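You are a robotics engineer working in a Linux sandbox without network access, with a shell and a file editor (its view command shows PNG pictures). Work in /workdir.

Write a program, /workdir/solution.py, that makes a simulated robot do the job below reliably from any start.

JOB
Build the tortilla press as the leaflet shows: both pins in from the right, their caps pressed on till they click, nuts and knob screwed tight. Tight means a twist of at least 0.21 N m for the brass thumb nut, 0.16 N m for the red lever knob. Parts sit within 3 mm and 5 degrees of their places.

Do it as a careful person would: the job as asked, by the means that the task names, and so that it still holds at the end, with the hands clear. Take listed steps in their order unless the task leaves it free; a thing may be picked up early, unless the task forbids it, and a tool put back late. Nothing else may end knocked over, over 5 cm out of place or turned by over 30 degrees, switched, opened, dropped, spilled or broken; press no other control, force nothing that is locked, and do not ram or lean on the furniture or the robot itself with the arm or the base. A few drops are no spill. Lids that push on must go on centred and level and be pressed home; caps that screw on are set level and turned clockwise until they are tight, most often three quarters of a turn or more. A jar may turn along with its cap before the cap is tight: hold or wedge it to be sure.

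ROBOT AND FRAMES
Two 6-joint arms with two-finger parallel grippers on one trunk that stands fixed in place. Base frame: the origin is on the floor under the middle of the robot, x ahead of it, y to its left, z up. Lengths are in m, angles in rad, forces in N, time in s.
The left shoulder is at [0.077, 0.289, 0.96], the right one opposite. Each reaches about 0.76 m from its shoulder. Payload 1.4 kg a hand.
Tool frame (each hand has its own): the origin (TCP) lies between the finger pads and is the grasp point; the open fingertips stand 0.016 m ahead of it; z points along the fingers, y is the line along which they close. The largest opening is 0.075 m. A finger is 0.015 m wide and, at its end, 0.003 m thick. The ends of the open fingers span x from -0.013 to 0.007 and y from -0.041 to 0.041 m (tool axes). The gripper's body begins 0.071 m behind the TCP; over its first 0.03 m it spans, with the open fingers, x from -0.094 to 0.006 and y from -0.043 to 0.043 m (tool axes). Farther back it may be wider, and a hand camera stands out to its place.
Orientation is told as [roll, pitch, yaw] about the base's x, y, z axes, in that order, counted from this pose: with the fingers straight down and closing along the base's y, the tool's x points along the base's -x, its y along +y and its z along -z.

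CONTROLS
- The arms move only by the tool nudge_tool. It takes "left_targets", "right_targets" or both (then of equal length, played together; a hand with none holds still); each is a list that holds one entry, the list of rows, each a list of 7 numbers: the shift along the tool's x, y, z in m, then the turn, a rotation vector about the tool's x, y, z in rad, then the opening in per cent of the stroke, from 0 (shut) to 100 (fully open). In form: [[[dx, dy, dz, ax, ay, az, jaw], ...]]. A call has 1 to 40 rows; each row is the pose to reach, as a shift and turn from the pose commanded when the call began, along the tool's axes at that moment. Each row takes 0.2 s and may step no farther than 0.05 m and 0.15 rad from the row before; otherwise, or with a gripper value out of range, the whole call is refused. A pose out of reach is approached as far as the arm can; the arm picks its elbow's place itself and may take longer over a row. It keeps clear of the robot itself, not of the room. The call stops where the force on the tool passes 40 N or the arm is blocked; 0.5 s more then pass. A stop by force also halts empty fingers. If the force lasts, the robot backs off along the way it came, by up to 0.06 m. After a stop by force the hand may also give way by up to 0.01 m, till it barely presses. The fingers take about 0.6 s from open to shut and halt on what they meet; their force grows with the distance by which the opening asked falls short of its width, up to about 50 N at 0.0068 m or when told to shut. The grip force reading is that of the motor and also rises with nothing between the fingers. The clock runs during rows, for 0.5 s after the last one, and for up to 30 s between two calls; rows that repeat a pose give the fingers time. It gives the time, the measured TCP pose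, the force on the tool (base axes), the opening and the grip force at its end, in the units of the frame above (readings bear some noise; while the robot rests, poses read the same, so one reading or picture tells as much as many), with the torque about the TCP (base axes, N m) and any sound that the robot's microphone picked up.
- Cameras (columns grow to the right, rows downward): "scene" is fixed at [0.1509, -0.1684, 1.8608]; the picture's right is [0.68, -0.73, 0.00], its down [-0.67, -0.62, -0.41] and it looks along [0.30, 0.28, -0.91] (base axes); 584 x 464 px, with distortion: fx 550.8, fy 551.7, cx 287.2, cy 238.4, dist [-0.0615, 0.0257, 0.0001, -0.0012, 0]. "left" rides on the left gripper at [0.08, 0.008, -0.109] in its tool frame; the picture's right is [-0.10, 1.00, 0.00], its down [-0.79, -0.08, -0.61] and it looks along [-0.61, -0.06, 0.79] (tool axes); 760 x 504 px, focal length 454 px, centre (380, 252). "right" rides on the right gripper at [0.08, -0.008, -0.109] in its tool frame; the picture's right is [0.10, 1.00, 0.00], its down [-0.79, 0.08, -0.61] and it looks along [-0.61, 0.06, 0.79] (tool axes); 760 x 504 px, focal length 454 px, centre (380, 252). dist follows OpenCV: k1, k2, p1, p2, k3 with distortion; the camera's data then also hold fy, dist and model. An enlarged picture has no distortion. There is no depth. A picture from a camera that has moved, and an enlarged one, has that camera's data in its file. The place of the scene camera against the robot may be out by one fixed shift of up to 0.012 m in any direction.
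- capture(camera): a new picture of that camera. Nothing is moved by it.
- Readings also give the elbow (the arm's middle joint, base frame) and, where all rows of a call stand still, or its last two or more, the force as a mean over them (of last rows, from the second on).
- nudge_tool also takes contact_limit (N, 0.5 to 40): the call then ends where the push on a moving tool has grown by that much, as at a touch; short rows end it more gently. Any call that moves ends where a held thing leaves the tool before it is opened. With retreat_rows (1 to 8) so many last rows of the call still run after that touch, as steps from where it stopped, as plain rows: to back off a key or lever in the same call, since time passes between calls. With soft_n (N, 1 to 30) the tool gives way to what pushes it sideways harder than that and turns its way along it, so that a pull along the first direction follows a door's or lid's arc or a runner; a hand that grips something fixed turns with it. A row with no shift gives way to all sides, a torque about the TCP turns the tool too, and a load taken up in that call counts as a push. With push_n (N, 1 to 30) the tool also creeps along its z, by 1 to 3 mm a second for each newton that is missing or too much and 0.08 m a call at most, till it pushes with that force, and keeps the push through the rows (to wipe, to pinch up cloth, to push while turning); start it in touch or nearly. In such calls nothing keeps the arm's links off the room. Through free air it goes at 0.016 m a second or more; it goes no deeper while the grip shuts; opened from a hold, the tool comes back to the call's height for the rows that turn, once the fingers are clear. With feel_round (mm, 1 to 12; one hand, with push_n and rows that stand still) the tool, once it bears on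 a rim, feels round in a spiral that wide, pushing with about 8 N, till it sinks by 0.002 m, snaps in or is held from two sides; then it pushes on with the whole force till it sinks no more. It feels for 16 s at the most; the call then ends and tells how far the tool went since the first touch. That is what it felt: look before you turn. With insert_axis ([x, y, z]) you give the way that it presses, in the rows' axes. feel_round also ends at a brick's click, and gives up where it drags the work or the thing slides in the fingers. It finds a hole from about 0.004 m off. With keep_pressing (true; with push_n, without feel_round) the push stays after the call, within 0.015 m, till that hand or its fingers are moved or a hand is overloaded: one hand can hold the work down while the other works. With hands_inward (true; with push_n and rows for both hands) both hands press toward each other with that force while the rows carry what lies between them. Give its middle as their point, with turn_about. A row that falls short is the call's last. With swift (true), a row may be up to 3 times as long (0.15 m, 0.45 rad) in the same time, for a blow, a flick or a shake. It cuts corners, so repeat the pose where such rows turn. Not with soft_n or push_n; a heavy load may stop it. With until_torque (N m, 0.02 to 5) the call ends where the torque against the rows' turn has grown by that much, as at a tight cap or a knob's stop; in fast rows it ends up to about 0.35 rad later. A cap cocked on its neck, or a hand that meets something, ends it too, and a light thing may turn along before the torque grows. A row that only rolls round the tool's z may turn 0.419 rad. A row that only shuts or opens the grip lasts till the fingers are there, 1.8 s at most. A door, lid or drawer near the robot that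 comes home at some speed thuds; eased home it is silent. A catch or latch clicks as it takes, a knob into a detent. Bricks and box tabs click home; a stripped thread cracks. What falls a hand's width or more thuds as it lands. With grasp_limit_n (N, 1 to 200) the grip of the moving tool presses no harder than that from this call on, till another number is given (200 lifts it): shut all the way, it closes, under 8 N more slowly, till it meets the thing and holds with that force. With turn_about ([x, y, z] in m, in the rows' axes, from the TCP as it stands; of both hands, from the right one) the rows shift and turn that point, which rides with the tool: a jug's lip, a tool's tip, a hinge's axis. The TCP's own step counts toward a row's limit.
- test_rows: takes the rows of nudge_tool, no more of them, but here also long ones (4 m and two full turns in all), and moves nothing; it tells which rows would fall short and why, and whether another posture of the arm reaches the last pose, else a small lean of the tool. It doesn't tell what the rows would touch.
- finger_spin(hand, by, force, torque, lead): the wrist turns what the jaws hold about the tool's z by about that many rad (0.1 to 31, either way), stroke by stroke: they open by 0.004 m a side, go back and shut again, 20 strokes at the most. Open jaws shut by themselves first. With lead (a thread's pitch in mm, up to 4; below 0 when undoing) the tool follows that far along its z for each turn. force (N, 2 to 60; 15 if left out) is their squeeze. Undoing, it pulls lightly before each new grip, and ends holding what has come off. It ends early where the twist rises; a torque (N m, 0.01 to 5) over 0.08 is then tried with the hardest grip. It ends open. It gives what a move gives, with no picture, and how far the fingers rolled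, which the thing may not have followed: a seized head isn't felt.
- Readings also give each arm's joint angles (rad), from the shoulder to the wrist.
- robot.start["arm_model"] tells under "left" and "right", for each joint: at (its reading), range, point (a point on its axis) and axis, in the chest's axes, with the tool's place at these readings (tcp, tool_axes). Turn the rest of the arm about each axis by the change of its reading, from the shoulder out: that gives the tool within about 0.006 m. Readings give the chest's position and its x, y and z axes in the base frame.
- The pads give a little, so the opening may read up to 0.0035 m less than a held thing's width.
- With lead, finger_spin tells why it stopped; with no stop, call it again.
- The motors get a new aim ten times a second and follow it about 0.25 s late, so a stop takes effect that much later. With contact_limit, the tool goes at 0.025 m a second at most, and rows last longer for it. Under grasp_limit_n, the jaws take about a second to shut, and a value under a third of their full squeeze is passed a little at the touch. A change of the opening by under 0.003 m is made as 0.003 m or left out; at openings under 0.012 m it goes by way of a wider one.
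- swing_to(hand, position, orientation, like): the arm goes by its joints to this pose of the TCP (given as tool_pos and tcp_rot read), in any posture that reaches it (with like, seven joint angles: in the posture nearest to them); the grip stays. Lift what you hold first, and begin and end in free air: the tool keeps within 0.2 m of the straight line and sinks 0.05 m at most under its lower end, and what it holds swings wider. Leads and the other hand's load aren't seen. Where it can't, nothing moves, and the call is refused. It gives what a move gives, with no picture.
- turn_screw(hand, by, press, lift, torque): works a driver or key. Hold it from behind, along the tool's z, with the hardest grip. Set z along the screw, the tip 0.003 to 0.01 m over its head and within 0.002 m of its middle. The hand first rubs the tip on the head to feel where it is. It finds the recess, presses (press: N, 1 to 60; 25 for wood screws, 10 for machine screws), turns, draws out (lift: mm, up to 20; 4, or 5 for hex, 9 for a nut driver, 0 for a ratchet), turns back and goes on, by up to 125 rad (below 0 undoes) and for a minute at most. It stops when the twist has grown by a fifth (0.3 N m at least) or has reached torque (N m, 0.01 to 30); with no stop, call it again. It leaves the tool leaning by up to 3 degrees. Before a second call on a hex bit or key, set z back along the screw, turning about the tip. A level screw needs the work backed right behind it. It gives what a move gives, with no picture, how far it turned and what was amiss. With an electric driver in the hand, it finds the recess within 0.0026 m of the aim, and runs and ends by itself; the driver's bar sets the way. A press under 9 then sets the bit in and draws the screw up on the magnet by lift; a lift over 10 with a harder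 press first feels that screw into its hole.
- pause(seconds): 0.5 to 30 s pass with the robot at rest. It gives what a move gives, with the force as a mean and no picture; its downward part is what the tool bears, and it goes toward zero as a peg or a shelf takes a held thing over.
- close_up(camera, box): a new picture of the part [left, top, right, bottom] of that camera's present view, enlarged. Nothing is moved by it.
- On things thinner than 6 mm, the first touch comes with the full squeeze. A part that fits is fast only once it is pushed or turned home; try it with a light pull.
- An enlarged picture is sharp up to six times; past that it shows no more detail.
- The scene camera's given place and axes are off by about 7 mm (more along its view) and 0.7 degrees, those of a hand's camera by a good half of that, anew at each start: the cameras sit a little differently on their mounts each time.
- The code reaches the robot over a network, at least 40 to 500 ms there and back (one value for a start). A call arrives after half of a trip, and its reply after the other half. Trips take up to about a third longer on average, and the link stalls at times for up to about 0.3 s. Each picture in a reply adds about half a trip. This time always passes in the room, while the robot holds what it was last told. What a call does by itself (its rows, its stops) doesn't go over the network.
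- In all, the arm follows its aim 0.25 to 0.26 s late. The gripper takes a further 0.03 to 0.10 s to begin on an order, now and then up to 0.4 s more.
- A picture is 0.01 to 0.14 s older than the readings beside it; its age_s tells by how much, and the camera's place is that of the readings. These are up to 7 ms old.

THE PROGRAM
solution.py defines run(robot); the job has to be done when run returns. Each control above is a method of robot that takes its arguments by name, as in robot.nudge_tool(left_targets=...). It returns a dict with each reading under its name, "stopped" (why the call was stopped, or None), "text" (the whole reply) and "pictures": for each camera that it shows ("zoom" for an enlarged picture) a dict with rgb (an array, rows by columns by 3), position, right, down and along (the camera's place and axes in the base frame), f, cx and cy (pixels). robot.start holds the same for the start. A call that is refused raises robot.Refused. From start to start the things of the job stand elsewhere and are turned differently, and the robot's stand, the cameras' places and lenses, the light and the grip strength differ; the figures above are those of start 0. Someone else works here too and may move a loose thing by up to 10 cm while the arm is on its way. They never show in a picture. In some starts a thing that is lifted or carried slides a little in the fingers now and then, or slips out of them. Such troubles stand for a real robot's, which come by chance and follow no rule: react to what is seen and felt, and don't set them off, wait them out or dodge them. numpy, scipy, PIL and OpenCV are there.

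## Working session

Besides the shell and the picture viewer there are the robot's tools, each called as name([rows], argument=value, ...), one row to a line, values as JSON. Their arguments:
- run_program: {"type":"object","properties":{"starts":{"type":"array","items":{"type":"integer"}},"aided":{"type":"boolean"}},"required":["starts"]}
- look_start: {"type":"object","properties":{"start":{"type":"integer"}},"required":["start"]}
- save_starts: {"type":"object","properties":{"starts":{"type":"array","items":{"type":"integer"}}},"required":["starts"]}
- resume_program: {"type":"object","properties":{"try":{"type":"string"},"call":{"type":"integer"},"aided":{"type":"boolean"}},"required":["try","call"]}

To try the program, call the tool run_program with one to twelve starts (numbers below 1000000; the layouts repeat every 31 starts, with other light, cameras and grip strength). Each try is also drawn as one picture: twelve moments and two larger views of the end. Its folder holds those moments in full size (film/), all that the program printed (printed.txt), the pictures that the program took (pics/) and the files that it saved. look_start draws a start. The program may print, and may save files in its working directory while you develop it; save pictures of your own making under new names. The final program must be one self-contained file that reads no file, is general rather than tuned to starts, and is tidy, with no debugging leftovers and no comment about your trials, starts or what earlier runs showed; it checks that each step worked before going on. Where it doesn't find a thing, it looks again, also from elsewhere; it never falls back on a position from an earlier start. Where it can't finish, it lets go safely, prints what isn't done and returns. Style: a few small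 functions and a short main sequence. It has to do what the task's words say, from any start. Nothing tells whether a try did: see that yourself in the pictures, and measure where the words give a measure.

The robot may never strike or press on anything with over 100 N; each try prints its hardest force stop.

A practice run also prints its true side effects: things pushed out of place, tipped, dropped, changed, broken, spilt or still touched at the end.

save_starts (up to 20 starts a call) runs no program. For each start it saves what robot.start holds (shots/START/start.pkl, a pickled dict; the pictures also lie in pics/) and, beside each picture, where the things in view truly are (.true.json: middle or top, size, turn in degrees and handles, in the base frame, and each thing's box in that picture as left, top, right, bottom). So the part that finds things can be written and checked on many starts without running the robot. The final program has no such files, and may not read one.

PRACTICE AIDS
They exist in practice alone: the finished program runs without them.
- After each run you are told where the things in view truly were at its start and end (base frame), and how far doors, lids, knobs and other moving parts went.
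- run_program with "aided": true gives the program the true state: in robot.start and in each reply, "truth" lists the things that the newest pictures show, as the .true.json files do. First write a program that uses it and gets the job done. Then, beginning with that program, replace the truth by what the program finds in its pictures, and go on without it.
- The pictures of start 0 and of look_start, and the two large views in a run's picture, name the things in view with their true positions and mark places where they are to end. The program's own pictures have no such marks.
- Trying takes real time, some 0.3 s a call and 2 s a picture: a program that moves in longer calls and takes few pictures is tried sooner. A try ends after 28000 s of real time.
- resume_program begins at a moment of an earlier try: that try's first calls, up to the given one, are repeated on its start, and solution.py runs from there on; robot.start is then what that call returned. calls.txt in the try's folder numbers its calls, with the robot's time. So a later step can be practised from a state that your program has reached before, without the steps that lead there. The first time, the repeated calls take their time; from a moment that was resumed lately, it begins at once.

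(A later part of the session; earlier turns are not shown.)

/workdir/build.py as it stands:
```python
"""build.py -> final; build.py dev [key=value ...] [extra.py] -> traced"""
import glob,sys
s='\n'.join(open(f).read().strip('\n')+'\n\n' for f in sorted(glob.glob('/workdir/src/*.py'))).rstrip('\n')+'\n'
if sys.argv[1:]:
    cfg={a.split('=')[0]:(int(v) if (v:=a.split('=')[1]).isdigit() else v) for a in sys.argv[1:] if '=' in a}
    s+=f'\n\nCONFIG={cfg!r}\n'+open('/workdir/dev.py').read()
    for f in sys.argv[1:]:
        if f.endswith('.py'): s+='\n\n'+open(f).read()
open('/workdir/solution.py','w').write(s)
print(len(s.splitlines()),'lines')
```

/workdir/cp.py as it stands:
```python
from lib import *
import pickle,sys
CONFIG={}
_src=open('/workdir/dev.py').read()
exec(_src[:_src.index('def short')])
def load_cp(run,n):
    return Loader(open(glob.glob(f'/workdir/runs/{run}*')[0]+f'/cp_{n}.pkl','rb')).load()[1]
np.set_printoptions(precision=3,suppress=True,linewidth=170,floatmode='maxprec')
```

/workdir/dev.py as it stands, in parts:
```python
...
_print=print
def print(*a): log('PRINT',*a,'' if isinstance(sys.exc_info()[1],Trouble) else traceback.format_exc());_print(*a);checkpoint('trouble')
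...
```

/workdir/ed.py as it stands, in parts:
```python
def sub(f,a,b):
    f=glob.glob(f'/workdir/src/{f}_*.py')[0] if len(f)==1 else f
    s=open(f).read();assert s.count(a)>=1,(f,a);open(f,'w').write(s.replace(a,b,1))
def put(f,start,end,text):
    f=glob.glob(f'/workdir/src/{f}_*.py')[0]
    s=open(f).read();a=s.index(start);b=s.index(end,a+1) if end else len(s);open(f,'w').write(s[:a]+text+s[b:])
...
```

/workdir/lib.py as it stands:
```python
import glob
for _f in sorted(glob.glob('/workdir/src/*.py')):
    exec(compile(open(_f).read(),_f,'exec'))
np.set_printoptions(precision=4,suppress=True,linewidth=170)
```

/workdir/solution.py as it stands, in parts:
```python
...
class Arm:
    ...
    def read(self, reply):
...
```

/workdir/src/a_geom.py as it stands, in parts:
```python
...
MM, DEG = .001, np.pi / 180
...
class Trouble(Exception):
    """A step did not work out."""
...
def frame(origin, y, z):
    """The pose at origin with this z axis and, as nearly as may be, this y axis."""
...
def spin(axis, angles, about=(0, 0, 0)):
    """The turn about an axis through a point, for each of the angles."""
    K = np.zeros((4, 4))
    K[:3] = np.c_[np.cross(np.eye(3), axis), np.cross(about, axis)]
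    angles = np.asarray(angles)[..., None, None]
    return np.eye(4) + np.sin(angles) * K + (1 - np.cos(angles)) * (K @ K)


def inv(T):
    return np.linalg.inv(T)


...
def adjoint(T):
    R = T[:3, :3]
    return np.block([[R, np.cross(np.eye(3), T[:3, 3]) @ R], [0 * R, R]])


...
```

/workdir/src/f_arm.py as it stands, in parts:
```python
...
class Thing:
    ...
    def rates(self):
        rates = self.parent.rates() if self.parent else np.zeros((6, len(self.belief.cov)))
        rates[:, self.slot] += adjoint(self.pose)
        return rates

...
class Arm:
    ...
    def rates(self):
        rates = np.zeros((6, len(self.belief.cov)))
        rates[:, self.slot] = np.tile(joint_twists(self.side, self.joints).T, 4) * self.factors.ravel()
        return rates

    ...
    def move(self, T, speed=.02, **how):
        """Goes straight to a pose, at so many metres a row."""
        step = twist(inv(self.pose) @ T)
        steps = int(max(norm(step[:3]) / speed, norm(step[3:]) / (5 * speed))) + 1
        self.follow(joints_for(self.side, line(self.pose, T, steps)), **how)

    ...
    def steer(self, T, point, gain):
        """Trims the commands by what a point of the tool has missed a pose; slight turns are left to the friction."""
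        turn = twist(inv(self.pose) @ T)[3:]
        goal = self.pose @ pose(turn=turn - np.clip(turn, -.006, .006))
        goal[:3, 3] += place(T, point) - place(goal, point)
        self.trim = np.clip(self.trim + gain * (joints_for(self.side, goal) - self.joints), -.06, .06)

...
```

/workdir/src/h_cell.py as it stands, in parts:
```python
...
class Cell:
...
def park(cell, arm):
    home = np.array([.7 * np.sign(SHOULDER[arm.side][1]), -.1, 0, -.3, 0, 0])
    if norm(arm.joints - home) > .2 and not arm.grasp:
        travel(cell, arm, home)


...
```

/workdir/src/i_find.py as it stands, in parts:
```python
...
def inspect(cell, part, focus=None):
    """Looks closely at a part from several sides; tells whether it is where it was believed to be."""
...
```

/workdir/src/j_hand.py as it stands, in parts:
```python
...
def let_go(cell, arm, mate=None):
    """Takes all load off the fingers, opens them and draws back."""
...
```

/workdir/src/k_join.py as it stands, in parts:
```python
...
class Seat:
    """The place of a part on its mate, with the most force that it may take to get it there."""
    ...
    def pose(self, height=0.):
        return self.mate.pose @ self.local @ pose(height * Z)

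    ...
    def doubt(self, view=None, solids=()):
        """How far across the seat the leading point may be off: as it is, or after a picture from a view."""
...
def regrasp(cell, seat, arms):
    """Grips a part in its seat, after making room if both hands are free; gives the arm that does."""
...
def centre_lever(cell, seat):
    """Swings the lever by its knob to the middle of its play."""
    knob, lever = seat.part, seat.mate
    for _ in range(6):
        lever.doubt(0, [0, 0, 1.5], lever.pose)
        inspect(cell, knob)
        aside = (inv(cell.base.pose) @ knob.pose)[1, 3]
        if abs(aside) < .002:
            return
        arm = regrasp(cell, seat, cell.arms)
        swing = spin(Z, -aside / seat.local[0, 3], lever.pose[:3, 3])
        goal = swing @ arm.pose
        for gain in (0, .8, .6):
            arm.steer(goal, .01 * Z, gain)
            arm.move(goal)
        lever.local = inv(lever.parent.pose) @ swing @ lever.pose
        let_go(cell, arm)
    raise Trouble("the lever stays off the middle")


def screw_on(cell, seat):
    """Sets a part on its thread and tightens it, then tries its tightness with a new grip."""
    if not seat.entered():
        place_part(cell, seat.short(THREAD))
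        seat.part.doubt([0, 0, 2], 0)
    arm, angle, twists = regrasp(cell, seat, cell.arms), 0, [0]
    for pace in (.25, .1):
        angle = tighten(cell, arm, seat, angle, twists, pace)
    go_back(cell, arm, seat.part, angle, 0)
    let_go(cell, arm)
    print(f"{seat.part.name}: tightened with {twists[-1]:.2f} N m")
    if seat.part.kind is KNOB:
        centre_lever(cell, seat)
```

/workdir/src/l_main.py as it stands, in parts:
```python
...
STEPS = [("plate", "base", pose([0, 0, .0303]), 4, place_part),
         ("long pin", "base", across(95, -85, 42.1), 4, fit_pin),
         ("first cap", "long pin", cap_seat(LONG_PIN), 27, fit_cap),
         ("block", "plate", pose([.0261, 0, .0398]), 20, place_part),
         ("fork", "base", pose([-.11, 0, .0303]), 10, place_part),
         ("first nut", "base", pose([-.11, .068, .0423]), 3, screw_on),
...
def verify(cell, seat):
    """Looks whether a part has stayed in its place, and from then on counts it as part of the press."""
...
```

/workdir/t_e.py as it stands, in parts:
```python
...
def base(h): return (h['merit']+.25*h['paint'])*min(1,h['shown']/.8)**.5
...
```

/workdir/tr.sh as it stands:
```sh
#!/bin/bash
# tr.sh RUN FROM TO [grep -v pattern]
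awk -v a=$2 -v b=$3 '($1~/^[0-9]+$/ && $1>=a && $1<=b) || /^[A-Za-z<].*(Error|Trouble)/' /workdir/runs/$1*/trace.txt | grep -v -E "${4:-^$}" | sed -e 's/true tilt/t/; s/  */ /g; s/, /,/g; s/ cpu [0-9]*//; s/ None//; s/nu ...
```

```bash
cd /workdir && cat > /tmp/k2.py <<'E'
import sys,os; sys.path.insert(0,'/workdir')
from cp import *
import re
for d in sorted(glob.glob('/workdir/runs/035_start*')):
    run=os.path.basename(d)
    ns=sorted(int(re.findall(r'cp_(\d+)',f)[0]) for f in glob.glob(d+'/cp_*.pkl'))
    c=load_cp(run,ns[-1])
    B=inv(c.base.pose)
    k,l=c.parts['knob'],c.parts['lever']
    Tk,Tl=B@k.pose,B@l.pose
    # spread of the knob's sideways place against the base
    A=adjoint(inv(frame(k.pose[:3,3],*c.base.pose[:3,1:3].T)))
    r=(A@k.rates()-A@c.base.rates())[1]
    print(run,'knob',(Tk[:3,3]*1e3).round(1),'sd',round(1e3*np.sqrt(r@c.belief.cov@r),2),'lever pivot',(Tl[:3,3]*1e3).round(1),'yaw',round(np.degrees(np.arctan2(Tl[1,0],Tl[0,0])),2))
E
OMP_NUM_THREADS=1 python /tmp/k2.py
```

```text
035_start124 knob [117.4  -1.9 117.5] sd 0.36 lever pivot [-111.    -1.3  105.3] yaw -0.21
035_start125 knob [119.7  -1.3 117.7] sd 0.26 lever pivot [-108.9   -1.2  105.1] yaw -0.03
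035_start126 knob [118.3  -0.8 117.8] sd 0.32 lever pivot [-110.1   -0.9  106. ] yaw 0.06
035_start130 knob [117.2  -1.6 117.9] sd 0.32 lever pivot [-111.3    0.6  105.9] yaw -0.55
035_start131 knob [117.8   0.9 117.6] sd 0.33 lever pivot [-110.6    1.1  105.9] yaw -0.05
035_start137 knob [117.9  -1.9 117.6] sd 0.29 lever pivot [-110.6    0.9  104.9] yaw -0.73
035_start138 knob [117.1  -0.7 117.6] sd 0.42 lever pivot [-111.3    1.6  105.7] yaw -0.59
035_start139 knob [117.1  -1.2 117.9] sd 0.63 lever pivot [-111.5    1.3  106.1] yaw -0.62
035_start149 knob [117.2  -2.  118.7] sd 0.66 lever pivot [-111.2    1.5  106.1] yaw -0.93
035_start152 knob [118.2   0.4 117.7] sd 0.31 lever pivot [-110.3   -0.7  104.6] yaw 0.21
035_start153 knob [117.9   0.1 117.4] sd 0.55 lever pivot [-110.5    0.3  105.1] yaw -0.09
035_start154 knob [117.4  -1.5 117.9] sd 0.3 lever pivot [-111.    -0.4  105.9] yaw -0.32
```

```bash
cd /workdir && sed -n 62,125p dev.py; cat sims.sh; grep -n "def centre_lever" src/*.py; cat ed.py; sed -n 1290,1296p runs/035_start149/calls.txt | cut -c1-160
```

```text
def short(x):
    if isinstance(x,Thing): return x.name
    if isinstance(x,Arm): return x.side
    if isinstance(x,Seat): return 'seat of '+x.part.name
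    if isinstance(x,(bool,np.bool_,int,str)) or x is None: return str(x)
    if isinstance(x,float): return f'{x:.4g}'
    if isinstance(x,Station): return f'station({x.arm.side})'
    if isinstance(x,(list,tuple)) and len(x)<5: return '['+','.join(short(y) for y in x)+']'
    return ''
def traced(name,cp=False):
    f=globals()[name]
    def g(*a,**k):
        if cp and Dev.cell: checkpoint(name)
        log('>',name,*[short(x) for x in a if short(x)]);Dev.depth+=1;t0=time.process_time()
        try: r=f(*a,**k)
        except Trouble as e: Dev.depth-=1;log('<',name,'TROUBLE',e);raise
        Dev.depth-=1
        seat=next((x for x in a if isinstance(x,Seat)),None)
        note=f'offset {seat.offset()*1e3} turn {twist(inv(seat.pose())@seat.part.pose)[3:]/DEG}' if seat and seat.part.known else ''
        if r is not None or note or time.process_time()-t0>3: log('<',name,short(r),note,f'cpu {time.process_time()-t0:.0f}')
        return r
    globals()[name]=g
for _n in 'fetch insert regrasp survey hunt search search_press snap inspect plan_fetch take_hold pick_up carry let_go put_down make_room watch press_together align drive park way_round press_cap screw_down verify recover tighten'.split():
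    if _n in globals(): traced(_n)
for _n in 'centre_lever recheck place_part fit_pin fit_cap screw_on peck stroke set_aside free_hands locate'.split(): traced(_n)
traced('do_step',True);STEPS=[(*s[:4],globals()[s[4].__name__ if 0 else n]) for s,n in zip(STEPS,[s[4].__name__ for s in STEPS])]
_print=print
def print(*a): log('PRINT',*a,'' if isinstance(sys.exc_info()[1],Trouble) else traceback.format_exc());_print(*a);checkpoint('trouble')
_track=track
def track(cell,arm,picture,thing,shape=None):
    before=inv(arm.camera.pose)@thing.pose
    fit=_track(cell,arm,picture,thing,shape)
    if not Dev.saved:
        Dev.saved=True;cv2.imwrite(f'p{Dev.pic[0]}.jpg',picture.rgb[...,::-1],[1,95])
    if thing.kind:
        Dev.looks.append(dict(n=Dev.pic[0],f=picture.f,c=picture.centre,camera=arm.camera.pose,name=thing.name,pose=thing.pose,fit=fit.pose,good=fit.good,tool=arm.pose,width=arm.width,all={p.name:p.pose for p in cell.parts.values() if p.known},truth=Dev.truth))
        if not fit.hidden: log('see' if fit.good else 'NOT',arm.side[0],thing.name,f'n{len(fit.edges.at)} sh{fit.share:.2f} m{fit.merit:.2f}',fit.change[:3]*1e3,fit.change[3:]/DEG,truth_error(thing))
    return fit
_settle=Arm.settle
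def settle(self,T,within,point=(0,0,.01)):
    _settle(self,T,within,point);log(f'settled {self.miss(T,point)*1e3:.1f}')
Arm.settle=settle
_Cell=Cell.__init__
def init(self,robot):
    _Cell(self,robot);Dev.cell=self
    if CONFIG.get('cp'):
        Dev.n,cell=Loader(open('/workdir/runs/'+CONFIG['cp'],'rb')).load()
        self.__dict__.update(cell.__dict__);self.arms[0].partner,self.arms[1].partner=self.arms[::-1]
        for a in self.arms: a.__dict__.setdefault('braced',None)
        for name,mate,local,force,_ in STEPS: self.seats.setdefault(self.parts[name],Seat(self.parts[name],self.parts[mate],local,force))
Cell.__init__=init
_run=run
def run(robot):
    global survey
    Dev.out=open('trace.txt','w');Dev.robot=Spy(robot)
    if CONFIG.get('cp'): survey=lambda cell:None
    if CONFIG.get('steps'): del STEPS[CONFIG['steps']:]
    try: (globals().get('experiment') or _run)(Dev.robot)
    except (Exception,KeyboardInterrupt): log(traceback.format_exc());print(traceback.format_exc()[-600:])
    checkpoint('end');pickle.dump(Dev.looks,open('looks.pkl','wb'));pickle.dump(Dev.calls,open('calls.pkl','wb'))
    print('calls',Dev.n,'time',Dev.t,'cpu',round(time.process_time()))
#!/bin/bash
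# sims.sh OUT layouts... : dry runs on two cores
cd /workdir; export OMP_NUM_THREADS=1; out=$1; shift; rm -f $out
printf '%s\n' "$@" | xargs -P ${P:-2} -n 1 nice python sim.py >> $out 2>&1
src/k_join.py:326:def centre_lever(cell, seat):
def sub(f,a,b):
    f=glob.glob(f'/workdir/src/{f}_*.py')[0] if len(f)==1 else f
    s=open(f).read();assert s.count(a)>=1,(f,a);open(f,'w').write(s.replace(a,b,1))
def put(f,start,end,text):
    f=glob.glob(f'/workdir/src/{f}_*.py')[0]
    s=open(f).read();a=s.index(start);b=s.index(end,a+1) if end else len(s);open(f,'w').write(s[:a]+text+s[b:])
import glob
1290 3352.4 s capture
1291 3354.9 s nudge_tool
1292 3355.9 s nudge_tool
1293 3357.2 s nudge_tool
1294 3358.8 s nudge_tool
1295 3361.5 s nudge_tool
1296 3361.6 s capture
```

```bash
cd /workdir && python - <<'E'
from ed import *
sub('k','''    for _ in range(6):
        lever.doubt(0, [0, 0, 1.5], lever.pose)
        inspect(cell, knob)
        aside = (inv(cell.base.pose) @ knob.pose)[1, 3]
        if abs(aside) < .002:
''','''    for allowed in np.linspace(1.2, 2.2, 6) * MM:
        lever.doubt(0, [0, 0, 1.5], lever.pose)
        for part in (lever, knob):
            inspect(cell, part)
        aside = (inv(cell.base.pose) @ knob.pose)[1, 3]
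        if abs(aside) < allowed:
''')
E
diff -r src old/src_035
cat > exp_knob.py <<'E'
def experiment(robot):
    cell=Cell(robot)
    name,mate,local,force,join=STEPS[-1]
    seat=Seat(cell.parts[name],cell.parts[mate],local,force)
    f=globals()['inspect']
    def told(cell,part,focus=None):
        r=f(cell,part,focus);k=cell.parts['knob']
        A=adjoint(inv(frame(k.pose[:3,3],*cell.base.pose[:3,1:3].T)));v=(A@k.rates()-A@cell.base.rates())[1]
        _print(part.name,r,'aside',round(1e3*(inv(cell.base.pose)@k.pose)[1,3],2),'sd',round(1e3*np.sqrt(v@cell.belief.cov@v),2));return r
    globals()['inspect']=told
    centre_lever(cell,seat);verify(cell,seat)
    for arm in cell.arms: park(cell,arm)
E
python build.py dev cap=8000 cp=035_start149/cp_1294.pkl exp_knob.py
```

```text
diff -r src/k_join.py old/src_035/k_join.py
329c329
<     for allowed in np.linspace(1.2, 2.2, 6) * MM:
---
>     for _ in range(6):
331,332c331
<         for part in (lever, knob):
<             inspect(cell, part)
---
>         inspect(cell, knob)
334c333
<         if abs(aside) < allowed:
---
>         if abs(aside) < .002:
2302 lines
```

resume_program(try="035_start149", call=1294)

```text
start 149: the program ran to its end; ended at 3551 s after 80 calls; force stops 0; side effects: none; picture: runs/036_start149/film.png
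truly, at the start (base frame, m): press base middle [0.461, 0.092, 0.772], turned -89.0 degrees; pressing plate middle [0.543, 0.305, 0.774], turned -90.0 degrees; pressure block middle [0.413, 0.308, 0.759], turned -167.0 degrees; lever fork middle [0.603, -0.124, 0.795], turned -78.0 degrees; press lever middle [0.489, 0.478, 0.768], turned -62.0 degrees; long pin middle [0.509, -0.19, 0.764], turned -3.0 degrees; short pin middle [0.453, -0.127, 0.764], turned -3.0 degrees; red pin cap middle [0.447, -0.216, 0.757], turned 177.0 degrees; red pin cap middle [0.444, -0.271, 0.757], turned 177.0 degrees; brass thumb nut middle [0.379, -0.054, 0.758], turned 57.0 degrees; brass thumb nut middle [0.402, -0.193, 0.758], turned -46.0 degrees; red lever knob middle [0.388, -0.293, 0.765], turned -90.0 degrees; red peg middle [0.41, -0.765, 0.748], turned -6.0 degrees; black prep board middle [0.494, -0.188, 0.752], turned -93.0 degrees; blue prep board middle [0.5, 0.35, 0.744], turned -90.0 degrees
truly, at the end (base frame, m): press base middle [0.459, 0.09, 0.772], turned -89.0 degrees; pressing plate middle [0.48, 0.092, 0.796], turned -89.0 degrees; pressure block middle [0.494, 0.092, 0.821], turned -91.0 degrees; lever fork middle [0.357, 0.088, 0.817], turned -89.0 degrees; press lever middle [0.476, 0.089, 0.852], turned -90.0 degrees; long pin middle [0.562, 0.091, 0.781], turned -179.0 degrees; short pin middle [0.357, 0.087, 0.844], turned 0.0 degrees; red pin cap middle [0.357, 0.131, 0.844], turned 0.0 degrees; red pin cap middle [0.561, 0.19, 0.781], turned 1.0 degrees; brass thumb nut middle [0.358, 0.021, 0.792], turned 0.0 degrees; brass thumb nut middle [0.356, 0.157, 0.792], turned -93.0 degrees; red lever knob middle [0.585, 0.09, 0.879], turned -165.0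 degrees; blue prep board middle [0.5, 0.35, 0.744], turned -90.0 degrees; red peg middle [0.41, -0.765, 0.748], turned -6.0 degrees
lever True aside -3.94 sd 0.55
knob True aside -3.82 sd 0.36
lever True aside -2.75 sd 0.42
knob True aside -2.59 sd 0.27
lever True aside -3.04 sd 0.44
knob True aside -3.35 sd 0.28
lever True aside -1.88 sd 0.4
knob True aside -1.69 sd 0.25
knob True aside -2.15 sd 0.44
calls 1374 time 3550.9 cpu 31
```

```bash
cd /workdir; W=200 ./tr.sh 036_start149 1294 1380 'park|checkpoint' | head -150
```

```text
1294 0.0 > centre_lever seat of knob
1294 0.0 > inspect lever
1295 3366.8 . l 34 w50.4 g0.1 F[0.72,-0.98,0.22] T[-0.03,-0.05,0.03] 
1296 3366.8 see l base n415 sh0.72 m0.57 [-0.9 2.3 0.9] [ 0.3 0.1 -0.2] 
1296 3366.8 see l fork n140 sh0.70 m0.52 [-0.8 0.3 0.3] [-0.0 0.1 -0.1] 
1296 3366.8 see l lever n240 sh0.73 m0.70 [ 0.1 -3.5 0.0] [-0.1 0.0 -0.1] 
1297 3374.0 . l 27 w50.4 g0.0 F[0.6,0.05,-0.25] T[0.04,0.01,-0.02] 
1298 3374.0 see l base n189 sh0.67 m0.43 [-0.9 1.4 -0.5] [0.1 0.2 0.2] 
1298 3374.0 see l fork n370 sh0.72 m0.56 [0.2 0.6 0.6] [-0.0 -0.1 -0.0] 
1298 3374.0 see l lever n253 sh0.77 m0.61 [-0.0 0.4 -0.3] [-0.1 -0.1 -0.2] 
1298 3374.0 < inspect True
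1298 3374.0 > inspect knob
1299 3379.6 . l 20 w50.4 g0.0 F[-0.06,-0.18,0.57] T[0.01,0.06,0.0] 
1300 3379.6 see l base n25 sh0.74 m0.60 [-1.1 0.3 -0.7] [ 0.1 0.1 -0.2] 
1300 3379.6 see l lever n183 sh0.80 m0.73 [-0.1 0.3 -0.1] [0.1 0.0 0.1] 
1300 3379.6 see l knob n105 sh0.69 m0.68 [-0.8 0.3 -0.4] [-0.2 -0.1 -0.0] 
1301 3388.3 . l 37 w50.4 g0.0 F[-0.71,0.58,-0.39] T[0.03,0.01,-0.01] 
1302 3388.3 see l base n39 sh0.75 m0.65 [-1.1 1.9 0.0] [0.2 0.1 0.2] 
1302 3388.3 see l lever n168 sh0.76 m0.70 [ 0.0 -0.2 -0.7] [ 0.1 -0.0 0.2] 
1302 3388.3 see l knob n101 sh0.73 m0.61 [-0.6 -0.2 0.5] [ 0.1 -0.1 -0.0] 
1302 3388.3 < inspect True
1302 3388.3 > regrasp seat of knob [left,right]
1302 3388.3 > make_room knob []
1302 3388.3 < make_room [[[station(left)],]]
1302 3388.3 > take_hold left knob
1303 3395.1 . l 13 w50.4 g0.1 F[-1.89,1.61,-0.22] T[0.03,0.04,-0.01] 
1304 3395.1 see l lever n75 sh0.77 m0.69 [-0.4 0.5 -0.5] [0.3 0.1 0.1] 
1304 3395.1 see l knob n106 sh0.69 m0.62 [-0.3 -0.1 0.1] [ 0.2 -0.0 -0.0] 
1305 3396.5 . l 3 w50.4 g0.0 F[0.9,-0.9,0.1] T[-0.02,-0.01,0.05] 
1305 3396.5 settled 1.0
1306 3396.5 see l lever n80 sh0.75 m0.70 [-0.1 0.7 -0.0] [ 0.3 -0.0 0.1] 
1306 3396.5 see l knob n102 sh0.66 m0.57 [ 0.4 -0.1 0.0] [-0.0 -0.0 -0.0] 
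1307 3397.8 . l 2 w50.4 g0.0 F[-2.4,1.3,-0.3] T[-0.02,-0.01,-0.01] 
1308 3398.7 . l 2 w50.4 g0.0 F[0.3,0.6,-0.2] T[-0.01,0.03,-0.01] 
1308 3398.7 settled 0.8
1309 3400.1 . l 4 w32.4 g57.9 F[0.47,-0.6,2.67] T[0.01,0.06,-0.01] 
1309 3400.1 < regrasp left offset [-0.3 0.3 0.8] turn [-0.0 -0.2 -0.0]
1310 3401.1 . l 2 w32.4 g58.6 F[-1.6,1.5,1.0] T[0.01,0.06,-0.11] 
1311 3402.1 . l 2 w32.4 g58.2 F[-1.6,-1.1,2.8] T[0.02,0.13,-0.03] 
1312 3403.1 . l 2 w32.4 g57.4 F[1.6,-1.7,3.4] T[0.01,0.12,-0.01] 
1312 3403.1 > let_go left
1313 3404.1 . l 2 w32.4 g58.1 F[2.0,-1.5,1.7] T[-0.01,0.1,0.06] 
1314 3405.4 . l 4 w50.4 g0.0 F[1.85,-1.38,0.04] T[0.08,-0.01,0.01] 
1315 3407.0 . l 5 w50.4 g0.0 F[0.1,0.4,-0.9] T[-0.01,-0.01,0.02] 
1315 3407.0 > inspect lever
1316 3413.3 . l 25 w50.4 g0.0 F[-0.03,-0.13,-0.16] T[0.0,-0.04,0.01] 
1317 3413.3 see l base n273 sh0.75 m0.58 [-0.7 1.8 -0.1] [ 0.2 -0.0 -0.2] 
1317 3413.3 see l fork n230 sh0.75 m0.59 [0.2 0.1 0.5] [ 0.0 -0.1 -0.1] 
1317 3413.3 see l lever n305 sh0.70 m0.67 [ 0.1 0.1 -0.5] [ 0.0 0.0 -0.6] 
1318 3419.9 . l 26 w50.4 g0.1 F[-0.07,0.62,-0.32] T[-0.03,-0.01,0.03] 
1319 3419.9 see l base n192 sh0.69 m0.46 [0.5 1.8 0.8] [ 0.2 -0.1 0.0] 
1319 3419.9 see l fork n162 sh0.75 m0.66 [-0.3 0.3 0.6] [ 0.0 -0.0 -0.2] 
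1319 3419.9 see l lever n282 sh0.76 m0.61 [ 0.0 -0.3 -0.9] [ 0.1 -0.1 -0.1] 
1319 3419.9 < inspect True
1319 3419.9 > inspect knob
1320 3425.7 . l 22 w50.4 g0.1 F[-2.14,1.17,-0.71] T[0.01,0.01,0.05] 
1321 3425.7 see l base n42 sh0.72 m0.49 [-0.2 1.5 -0.2] [0.2 0.0 0.0] 
1321 3425.7 see l lever n52 sh0.74 m0.65 [-0.0 0.9 0.3] [ 0.0 0.0 -0.0] 
1321 3425.7 see l knob n99 sh0.75 m0.58 [-0.3 -0.4 -0.8] [ 0.1 -0.1 -0.0] 
1322 3431.9 . l 24 w50.4 g0.0 F[2.04,-0.25,0.15] T[-0.01,-0.01,0.02] 
1323 3431.9 see l base n45 sh0.78 m0.45 [-1.6 -0.3 0.0] [-0.0 0.2 0.0] 
1323 3431.9 see l lever n259 sh0.78 m0.65 [ 0.0 0.6 -0.5] [ 0.1 -0.2 -0.1] 
1323 3431.9 see l knob n107 sh0.71 m0.66 [0.9 0.3 0.5] [-0.0 0.0 0.0] 
1323 3431.9 < inspect True
1323 3431.9 > regrasp seat of knob [left,right]
1323 3431.9 > make_room knob []
1323 3431.9 < make_room [[[station(left)],]]
1323 3431.9 > take_hold left knob
1324 3443.1 . l 35 w50.4 g0.1 F[-0.92,0.79,-0.2] T[0.0,0.02,0.02] 
1325 3443.1 see l lever n71 sh0.76 m0.71 [-0.3 -0.1 -0.6] [0.1 0.0 0.1] 
1325 3443.1 see l knob n106 sh0.69 m0.65 [-0.3 0.1 0.0] [ 0.1 -0.0 0.0] 
1326 3444.5 . l 3 w50.4 g0.0 F[-2.5,0.9,-0.4] T[-0.05,-0.04,0.04] 
1327 3445.5 . l 2 w50.4 g0.3 F[-1.4,1.4,-0.3] T[0.02,0.0,0.01] 
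1327 3445.5 settled 0.9
1328 3445.5 see l lever n80 sh0.69 m0.70 [-0.4 0.3 -0.2] [ 0.2 0.0 -0.0] 
1328 3445.5 see l knob n102 sh0.65 m0.56 [ 0.1 -0.0 0.1] [-0.0 -0.0 -0.0] 
1329 3446.7 . l 2 w50.4 g0.0 F[-2.5,1.6,-0.9] T[0.02,0.03,0.03] 
1330 3447.7 . l 2 w50.4 g0.0 F[-0.2,-0.6,-0.8] T[0.03,-0.01,0.02] 
1330 3447.7 settled 0.7
1331 3449.1 . l 4 w32.4 g57.9 F[-0.86,0.34,0.26] T[-0.01,-0.06,-0.01] 
1331 3449.1 < regrasp left offset [-0.2 0.2 0.8] turn [ 0.0 -0.2 0.0]
1332 3450.0 . l 2 w32.4 g58.0 F[0.2,0.0,2.7] T[-0.02,0.07,-0.02] 
1333 3451.0 . l 2 w32.4 g58.0 F[1.3,-3.1,3.5] T[0.01,0.1,0.07] 
1334 3452.0 . l 2 w32.4 g57.7 F[1.7,-2.5,2.5] T[0.04,0.05,0.05] 
1334 3452.0 > let_go left
1335 3453.0 . l 2 w32.4 g57.8 F[1.9,-0.9,3.6] T[0.02,0.07,0.01] 
1336 3454.3 . l 4 w50.4 g0.1 F[-1.28,0.67,-0.38] T[0.07,0.01,-0.03] 
1337 3455.9 . l 5 w50.4 g0.0 F[1.3,-1.6,0.9] T[0.01,0.03,-0.01] 
1337 3455.9 > inspect lever
1338 3461.0 . l 20 w50.4 g0.0 F[1.06,-0.7,0.72] T[0.01,0.03,-0.01] 
1339 3461.0 see l base n366 sh0.73 m0.51 [-1.4 1.4 1.4] [ 0.1 -0.0 -0.0] 
1339 3461.0 see l fork n153 sh0.77 m0.66 [-0.1 -0.2 0.5] [-0.0 0.0 0.0] 
1339 3461.0 see l lever n307 sh0.74 m0.63 [ 0.5 -0.3 -0.5] [-0.0 0.0 -0.8] 
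1340 3469.3 . l 34 w50.4 g0.0 F[-1.69,-0.3,-0.01] T[0.04,-0.01,-0.01] 
1341 3469.3 see l base n140 sh0.74 m0.52 [-0.8 1.8 -0.3] [0.2 0.1 0.0] 
1341 3469.3 see l fork n300 sh0.72 m0.56 [ 0.4 -0.0 -0.1] [-0.0 -0.1 0.0] 
1341 3469.3 see l lever n260 sh0.76 m0.67 [ 0.5 0.4 -0.3] [-0.1 -0.1 0.1] 
1341 3469.3 < inspect True
1341 3469.3 > inspect knob
1342 3473.1 . l 12 w50.4 g0.2 F[1.43,-0.29,0.49] T[-0.02,0.05,0.0] 
1343 3473.1 see l base n38 sh0.76 m0.51 [-1.7 -0.1 -0.0] [-0.0 0.2 0.0] 
1343 3473.1 see l lever n263 sh0.75 m0.68 [ 0.2 -0.2 -0.4] [-0.0 -0.1 -0.2] 
1343 3473.1 see l knob n106 sh0.70 m0.70 [1.4 0.3 0.7] [-0.0 0.0 0.0] 
1344 3481.5 . l 35 w50.4 g0.0 F[0.25,0.4,-0.77] T[-0.01,-0.01,0.0] 
1345 3481.5 see l base n50 sh0.75 m0.63 [0.1 1.0 0.2] [ 0.1 -0.0 0.3] 
1345 3481.5 see l lever n119 sh0.76 m0.66 [ 0.1 -0.2 0.1] [ 0.0 -0.0 0.0] 
1345 3481.5 see l knob n99 sh0.72 m0.65 [-0.2 -0.2 0.3] [ 0.0 -0.0 -0.0] 
1345 3481.5 < inspect True
1345 3481.5 > regrasp seat of knob [left,right]
1345 3481.5 > make_room knob []
1345 3481.5 < make_room [[[station(left)],]]
1345 3481.5 > take_hold left knob
1346 3488.2 . l 13 w50.4 g0.1 F[-1.59,1.5,-0.59] T[-0.02,0.02,0.01] 
1347 3488.2 see l lever n70 sh0.76 m0.69 [-0.1 0.3 -0.4] [0.2 0.0 0.1] 
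1347 3488.2 see l knob n107 sh0.69 m0.64 [-0.2 -0.0 -0.0] [ 0.1 -0.0 -0.0] 
1348 3489.6 . l 3 w50.4 g0.1 F[1.1,-1.4,0.2] T[0.01,0.0,-0.05] 
1349 3490.6 . l 2 w50.4 g0.0 F[-2.1,0.3,-0.8] T[-0.02,-0.04,0.03] 
1350 3491.7 . l 2 w50.4 g0.0 F[2.8,-1.1,-0.5] T[0.03,-0.01,0.01] 
1351 3492.7 . l 2 w50.4 g0.0 F[2.3,-0.5,0.4] T[0.0,0.03,0.03] 
1351 3492.7 settled 1.4
1352 3492.7 see l lever n83 sh0.72 m0.71 [0.1 0.7 0.2] [ 0.3 -0.1 0.1] 
1352 3492.7 see l knob n102 sh0.66 m0.56 [ 0.4 -0.0 0.1] [-0.1 -0.0 0.0] 
1353 3493.9 . l 2 w50.4 g0.0 F[-1.6,1.7,0.4] T[0.01,0.02,0.03] 
1354 3494.9 . l 2 w50.4 g0.2 F[-1.0,0.5,-0.6] T[0.01,0.02,0.01] 
1354 3494.9 settled 0.7
1355 3496.3 . l 4 w32.1 g57.7 F[-1.14,0.69,0.86] T[-0.04,-0.08,0.0] 
1355 3496.3 < regrasp left offset [-0.1 0.1 0.8] turn [ 0.1 -0.2 0.0]
1356 3497.2 . l 2 w32.1 g58.1 F[1.3,-0.2,3.3] T[0.0,0.06,-0.11] 
1357 3498.2 . l 2 w32.1 g57.5 F[1.7,-1.0,2.7] T[0.02,0.06,-0.06] 
1358 3499.2 . l 2 w32.1 g57.8 F[2.3,-0.8,3.0] T[-0.01,0.06,-0.01] 
1358 3499.2 > let_go left
1359 3500.2 . l 2 w32.1 g58.1 F[-0.9,0.0,1.1] T[0.04,0.05,0.06] 
1360 3501.5 . l 4 w50.1 g0.0 F[0.77,-0.57,-0.2] T[0.0,0.01,0.04] 
1361 3503.1 . l 5 w50.1 g0.0 F[0.5,-0.2,0.8] T[0.0,0.03,-0.02] 
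1361 3503.1 > inspect lever
1362 3510.2 . l 30 w50.1 g0.1 F[0.8,-1.3,0.59] T[-0.01,-0.02,-0.01] 
1363 3510.2 see l base n256 sh0.74 m0.59 [0.2 1.6 0.3] [ 0.1 -0.0 0.1] 
1363 3510.2 see l fork n245 sh0.72 m0.63 [-0.2 0.6 0.2] [ 0.0 0.0 -0.1] 
1363 3510.2 see l lever n258 sh0.75 m0.61 [ 0.3 -0.2 -0.4] [ 0.1 0.0 -0.4] 
1364 3518.2 . l 32 w50.1 g0.1 F[-0.17,0.68,-0.36] T[0.02,0.04,-0.02] 
1365 3518.2 see l base n199 sh0.73 m0.49 [-0.3 -0.9 0.5] [ 0.0 -0.0 -0.1] 
1365 3518.2 see l fork n150 sh0.76 m0.65 [-0.3 -0.0 0.4] [ 0.0 0.0 -0.1] 
1365 3518.2 see l lever n279 sh0.75 m0.57 [ 0.2 -0.1 -0.2] [ 0.2 0.1 -0.1] 
1365 3518.2 < inspect True
1365 3518.2 > inspect knob
1366 3524.4 . l 22 w50.1 g0.0 F[-2.07,1.16,-0.52] T[-0.02,-0.01,0.03] 
1367 3524.4 see l base n49 sh0.72 m0.49 [-0.2 1.0 -0.1] [0.1 0.0 0.0] 
1367 3524.4 see l lever n83 sh0.73 m0.61 [0.2 0.7 0.0] [-0.1 0.0 -0.0] 
1367 3524.4 see l knob n105 sh0.68 m0.61 [-0.1 -0.3 -0.1] [ 0.0 -0.1 -0.0] 
1368 3530.4 . l 23 w50.1 g0.1 F[1.17,-0.31,-0.02] T[0.01,0.03,0.02] 
```

```bash
cd /workdir && grep -n "    def steer" -A22 solution.py; grep -n "    def move" -A14 solution.py; grep -n "    def settle" -A16 solution.py; grep -n "^def regrasp" -A40 solution.py; grep -n "^def take_hold" -A42 solution.py; grep -n "^def see_load" -A26 solution.py
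```

```text
914:    def steer(self, T, point, gain):
915-        """Trims the commands by what a point of the tool has missed a pose; slight turns are left to the friction."""
916-        turn = twist(inv(self.pose) @ T)[3:]
917-        goal = self.pose @ pose(turn=turn - np.clip(turn, -.006, .006))
918-        goal[:3, 3] += place(T, point) - place(goal, point)
919-        self.trim = np.clip(self.trim + gain * (joints_for(self.side, goal) - self.joints), -.06, .06)
920-
921-    def settle(self, T, within, point=(0, 0, .01)):
922-        """Goes to a pose, till a point of the tool has truly got there or the hand touches something."""
923-        for gain in (.8, .6, .5, .3):
924-            self.move(T)
925-            touching = norm(self.force) > 4.5
926-            if touching or self.miss(T, point) < within:
927-                break
928-            self.steer(T, point, gain)
929-        if self.miss(T, point) > (.005 if touching else .009):
930-            raise Trouble(f"the {self.side} hand is held up by something")
931-
932-    def grip(self, jaw):
933-        self.follow([self.joints], jaw, self.push, rest=3)
934-
935-    def anchor(self):
936-        """In free air, makes the commanded pose known again."""
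904:    def move(self, T, speed=.02, **how):
905-        """Goes straight to a pose, at so many metres a row."""
906-        step = twist(inv(self.pose) @ T)
907-        steps = int(max(norm(step[:3]) / speed, norm(step[3:]) / (5 * speed))) + 1
908-        self.follow(joints_for(self.side, line(self.pose, T, steps)), **how)
909-
910-    def miss(self, T, point=(0, 0, .01)):
911-        """How far a point of the tool is from where it is in a pose, with a share for the turn."""
912-        return norm(place(self.pose, point) - place(T, point)) + .02 * norm(twist(inv(T) @ self.pose)[3:])
913-
914-    def steer(self, T, point, gain):
915-        """Trims the commands by what a point of the tool has missed a pose; slight turns are left to the friction."""
916-        turn = twist(inv(self.pose) @ T)[3:]
917-        goal = self.pose @ pose(turn=turn - np.clip(turn, -.006, .006))
918-        goal[:3, 3] += place(T, point) - place(goal, point)
921:    def settle(self, T, within, point=(0, 0, .01)):
922-        """Goes to a pose, till a point of the tool has truly got there or the hand touches something."""
923-        for gain in (.8, .6, .5, .3):
924-            self.move(T)
925-            touching = norm(self.force) > 4.5
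926-            if touching or self.miss(T, point) < within:
927-                break
928-            self.steer(T, point, gain)
929-        if self.miss(T, point) > (.005 if touching else .009):
930-            raise Trouble(f"the {self.side} hand is held up by something")
931-
932-    def grip(self, jaw):
933-        self.follow([self.joints], jaw, self.push, rest=3)
934-
935-    def anchor(self):
936-        """In free air, makes the commanded pose known again."""
937-        T, joints = self.command @ DOWN, list(self.reply[self.side + "_joint angles"])
1906:def regrasp(cell, seat, arms):
1907-    """Grips a part in its seat, after making room if both hands are free; gives the arm that does."""
1908-    seat.match()
1909-    height, free = max(seat.offset()[2], 0), not any(arm.grasp for arm in cell.arms)
1910-    legs = free and room_to_regrasp(cell, seat, arms, height) or plan_regrasp(cell, seat, arms, height)
1911-    if not legs:
1912-        raise Trouble(f"the {seat.part.name} is out of reach")
1913-    ((station,), g), = legs
1914-    take_hold(cell, station.arm, seat.part, station.grasps[g], seat.part.kind.likes[station.best_like(g)])
1915-    return station.arm
1916-
1917-
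1918-def push_home(cell, arm, pin):
1919-    """Pushes a pin lightly by its head, so that the head is sure to bear on its mate, and lets go."""
1920-    for force in (2, 4):
1921-        arm.follow([arm.joints], push=pin.push(force))
1922-    let_go(cell, arm, pin.mate)
1923-    pin.part.doubt([0, 0, 3], 0, pin.part.pose)
1924-
1925-
1926-def fit_pin(cell, seat):
1927-    """The long pin is carried by its shaft, where it balances, and gripped anew for the second half of its way.
1928-    Tall parts are first moved from round it, as they cannot be lifted once it reaches out over them."""
1929-    arm, halfway = cell.left_of_press().partner, .085 * (seat.part.kind is LONG_PIN)
1930-    if not seat.entered():
1931-        if halfway:
1932-            room_to_regrasp(cell, seat, [arm], halfway, product(*[np.linspace(-.075, .075, 7)] * 2, [.04]))
1933-        place_part(cell, seat.short(halfway), [arm])
1934-    if seat.offset()[2] > .002:
1935-        regrasp(cell, seat, [arm])
1936-        take_over(arm, seat.part)
1937-        see_load(cell, arm)
1938-        drive(arm, seat)
1939-        push_home(cell, arm, seat)
1940-
1941-
1942-def snap(cell, arm, seat):
1943-    """Presses the cap on ever harder till it clicks; if it does not, takes it off the pin and starts again."""
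1944-    for _ in range(3):
1945-        if not seat.entered():
1946-            peck(cell, arm, seat.short(.005))
1554:def take_hold(cell, arm, part, grasp, like):
1555-    """Closes the fingers on a part, steering by the hand's camera."""
1556-    hold = like @ grasp.tool
1557-    park(cell, arm.partner)
1558-    travel(cell, arm, joints_for(arm.side, part.pose @ hold @ BACK), grasp.opening)
1559-    arm.grasp = grasp
1560-    for back in (.018, 0):
1561-        if part not in look(cell, arm, part):
1562-            raise Trouble(f"the {part.name} is not where it was")
1563-        if back:
1564-            arm.settle(part.pose @ hold @ pose(-back * Z), 1.5 * MM)
1565-    for raised in range(part.cradled and part.kind is CAP, 4):
1566-        arm.settle(pose(raised * .0015 * Z) @ part.pose @ hold, 1.2 * MM)
1567-        off = twist(inv(arm.pose) @ part.pose @ hold) * [1, 0, 1, 0, 1, 0]
1568-        arm.grasp = Grasp(hold @ inv(pose(off[:3], off[3:])), grasp.width)
1569-        arm.grip(0)
1570-        excess = arm.width - grasp.width + .001
1571-        if abs(excess) < .0025:
1572-            return
1573-        arm.grip(grasp.opening)
1574-        if excess < 0:
1575-            break
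1576-    if excess < .003 - grasp.width and not part.parent and arm.tries:
1577-        part.lose(mistaken=True)
1578-    raise Trouble(f"the fingers missed the {part.name}")
1579-
1580-
1581-def take_over(arm, part):
1582-    """From now on the part goes with the hand that has closed on it."""
1583-    part.attach(arm, arm.pose @ inv(arm.grasp.tool))
1584-    part.doubt([1, .3, 1], [1, 2, 1], arm.pose @ PADS)
1585-    arm.held = part
1586-
1587-
1588-def pick_up(cell, part, station, g):
1589-    arm, kind = station.arm, part.kind
1590-    take_hold(cell, arm, part, station.grasps[g], kind.likes[station.best_like(g)])
1591-    if part.cradled:
1592-        cell.cradles.append((CRADLES[kind], part.pose))
1593-    elif on_table(part) and abs(part.pose[2, 2]) > .995:
1594-        cell.spots.append(spot_under(part))
1595-    take_over(arm, part)
1596-    part.cradled, arm.carrying = False, True
1607:def see_load(cell, arm):
1608-    """Looks at how the held part sits in the fingers."""
1609-    return look(cell, arm, arm.held)
1610-
1611-
1612-def as_held(station):
1613-    """The same station for the grasp that the hand now has, which may be less roomy than the one planned."""
1614-    arm, part = station.arm, station.arm.held
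1615-    return Station(arm, part.kind, station.poses, station.solids, station.floor,
1616-                   [Grasp(inv(part.local), arm.grasp.width, play=.008)], station.force, .004, station.extra)
1617-
1618-
1619-def carry(cell, station):
1620-    """Takes the held part to the first pose of a station, and gives the like turn of the part that suits it."""
1621-    arm, part = station.arm, station.arm.held
1622-    see_load(cell, arm)
1623-    station = as_held(station)
1624-    like = station.best_like(0)
1625-    if like is None:
1626-        raise Trouble(f"the {part.name} sits badly in the fingers")
1627-    travel(cell, arm, station.q[0, like, 0])
1628-    return part.kind.likes[like]
1629-
1630-
1631-def let_go(cell, arm, mate=None):
1632-    """Takes all load off the fingers, opens them and draws back."""
1633-    part, arm.carrying = arm.held, False
```

```bash
cd /workdir && python - <<'E'
from ed import *
put('k','def centre_lever','def screw_on','''def centre_lever(cell, seat):
    """Swings the lever by its knob to the middle of its play; what one swing falls short, the next goes farther."""
    knob, lever, slack, side = seat.part, seat.mate, 1 * MM, 0
    for allowed in np.linspace(1.4, 2.2, 6) * MM:
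        lever.doubt(0, [0, 0, 1.5], lever.pose)
        for part in (lever, knob):
            inspect(cell, part)
        aside = (inv(cell.base.pose) @ knob.pose)[1, 3]
        if abs(aside) < allowed:
            return
        slack, side = np.clip(slack + .7 * side * aside, 0, 4 * MM), np.sign(aside)
        arm = regrasp(cell, seat, cell.arms)
        swing = spin(Z, -(aside + side * slack) / seat.local[0, 3], lever.pose[:3, 3])
        goal = swing @ arm.pose
        for gain in (0, .8, .6):
            arm.steer(goal, .01 * Z, gain)
            arm.move(goal)
        lever.local = inv(lever.parent.pose) @ swing @ lever.pose
        let_go(cell, arm)
    raise Trouble("the lever stays off the middle")


''')
E
diff -r src old/src_035
python build.py dev cap=8000 cp=035_start149/cp_1294.pkl exp_knob.py
```

```text
diff -r src/k_join.py old/src_035/k_join.py
327,329c327,329
<     """Swings the lever by its knob to the middle of its play; what one swing falls short, the next goes farther."""
<     knob, lever, slack, side = seat.part, seat.mate, 1 * MM, 0
<     for allowed in np.linspace(1.4, 2.2, 6) * MM:
---
>     """Swings the lever by its knob to the middle of its play."""
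>     knob, lever = seat.part, seat.mate
>     for _ in range(6):
331,332c331
<         for part in (lever, knob):
<             inspect(cell, part)
---
>         inspect(cell, knob)
334c333
<         if abs(aside) < allowed:
---
>         if abs(aside) < .002:
336d334
<         slack, side = np.clip(slack + .7 * side * aside, 0, 4 * MM), np.sign(aside)
338c336
<         swing = spin(Z, -(aside + side * slack) / seat.local[0, 3], lever.pose[:3, 3])
---
>         swing = spin(Z, -aside / seat.local[0, 3], lever.pose[:3, 3])
2303 lines
```

resume_program(try="035_start149", call=1294)

```text
start 149: the program ran to its end; ended at 3453 s after 37 calls; force stops 0; side effects: none; picture: runs/037_start149/film.png
truly, at the start (base frame, m): press base middle [0.461, 0.092, 0.772], turned -89.0 degrees; pressing plate middle [0.543, 0.305, 0.774], turned -90.0 degrees; pressure block middle [0.413, 0.308, 0.759], turned -167.0 degrees; lever fork middle [0.603, -0.124, 0.795], turned -78.0 degrees; press lever middle [0.489, 0.478, 0.768], turned -62.0 degrees; long pin middle [0.509, -0.19, 0.764], turned -3.0 degrees; short pin middle [0.453, -0.127, 0.764], turned -3.0 degrees; red pin cap middle [0.447, -0.216, 0.757], turned 177.0 degrees; red pin cap middle [0.444, -0.271, 0.757], turned 177.0 degrees; brass thumb nut middle [0.379, -0.054, 0.758], turned 57.0 degrees; brass thumb nut middle [0.402, -0.193, 0.758], turned -46.0 degrees; red lever knob middle [0.388, -0.293, 0.765], turned -90.0 degrees; red peg middle [0.41, -0.765, 0.748], turned -6.0 degrees; black prep board middle [0.494, -0.188, 0.752], turned -93.0 degrees; blue prep board middle [0.5, 0.35, 0.744], turned -90.0 degrees
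truly, at the end (base frame, m): press base middle [0.459, 0.09, 0.772], turned -89.0 degrees; pressing plate middle [0.48, 0.091, 0.796], turned -89.0 degrees; pressure block middle [0.493, 0.091, 0.821], turned -91.0 degrees; lever fork middle [0.357, 0.088, 0.817], turned -89.0 degrees; press lever middle [0.476, 0.09, 0.852], turned -90.0 degrees; long pin middle [0.562, 0.091, 0.781], turned -179.0 degrees; short pin middle [0.357, 0.087, 0.844], turned -179.0 degrees; red pin cap middle [0.356, 0.131, 0.844], turned -179.0 degrees; red pin cap middle [0.561, 0.19, 0.781], turned 1.0 degrees; brass thumb nut middle [0.358, 0.021, 0.792], turned 0.0 degrees; brass thumb nut middle [0.356, 0.157, 0.792], turned -93.0 degrees; red lever knob middle [0.585, 0.091, 0.879], turned -165.0 degrees; blue prep board middle [0.5, 0.35, 0.744], turned -90.0 degrees; red peg middle [0.41, -0.765, 0.748], turned -6.0 degrees
lever True aside -3.67 sd 0.55
knob True aside -3.7 sd 0.36
lever True aside -0.68 sd 0.4
knob True aside -0.87 sd 0.26
knob True aside -1.06 sd 0.38
calls 1331 time 3453.0 cpu 14
```

```bash
cd /workdir && python build.py && cp -r src old/src_038 && cp solution.py old/solution_038.py && python -c "import ast;ast.parse(open('solution.py').read())" && (python -m pyflakes solution.py 2>/dev/null | head); grep -n "CONFIG\|pickle\|Dev\.\|open(" solution.py | head; for s in 127 129 132 134 140 141 142 144 146 148 150 151; do ls -d runs/*_start$s 2>/dev/null; done; head -30 solution.py
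```

```text
2164 lines
"""Builds the tortilla press with two soft arms, guided by the cameras on their hands.

Models of the parts are fitted to the edges in each picture. One Kalman filter holds the poses of the
parts together with the errors of the arms and cameras. Grasps, regrasps and paths are planned on it.
"""
from contextlib import suppress
from functools import cache, partial
from itertools import product

import cv2
import numpy as np
from scipy.linalg import block_diag
from scipy.spatial import ConvexHull
from scipy.spatial.distance import cdist
from scipy.spatial.transform import Rotation

X, Y, Z = np.eye(3)
MM, DEG = .001, np.pi / 180
BOTH = (-1, 1)
TABLE, BOARD = .74, .748
PITCH, THREAD = .00125, .0065
RANDOM = np.random.default_rng(0)


class Trouble(Exception):
    """A step did not work out."""


class FellShort(Trouble):
    """An arm could not reach as far as it was told."""
```

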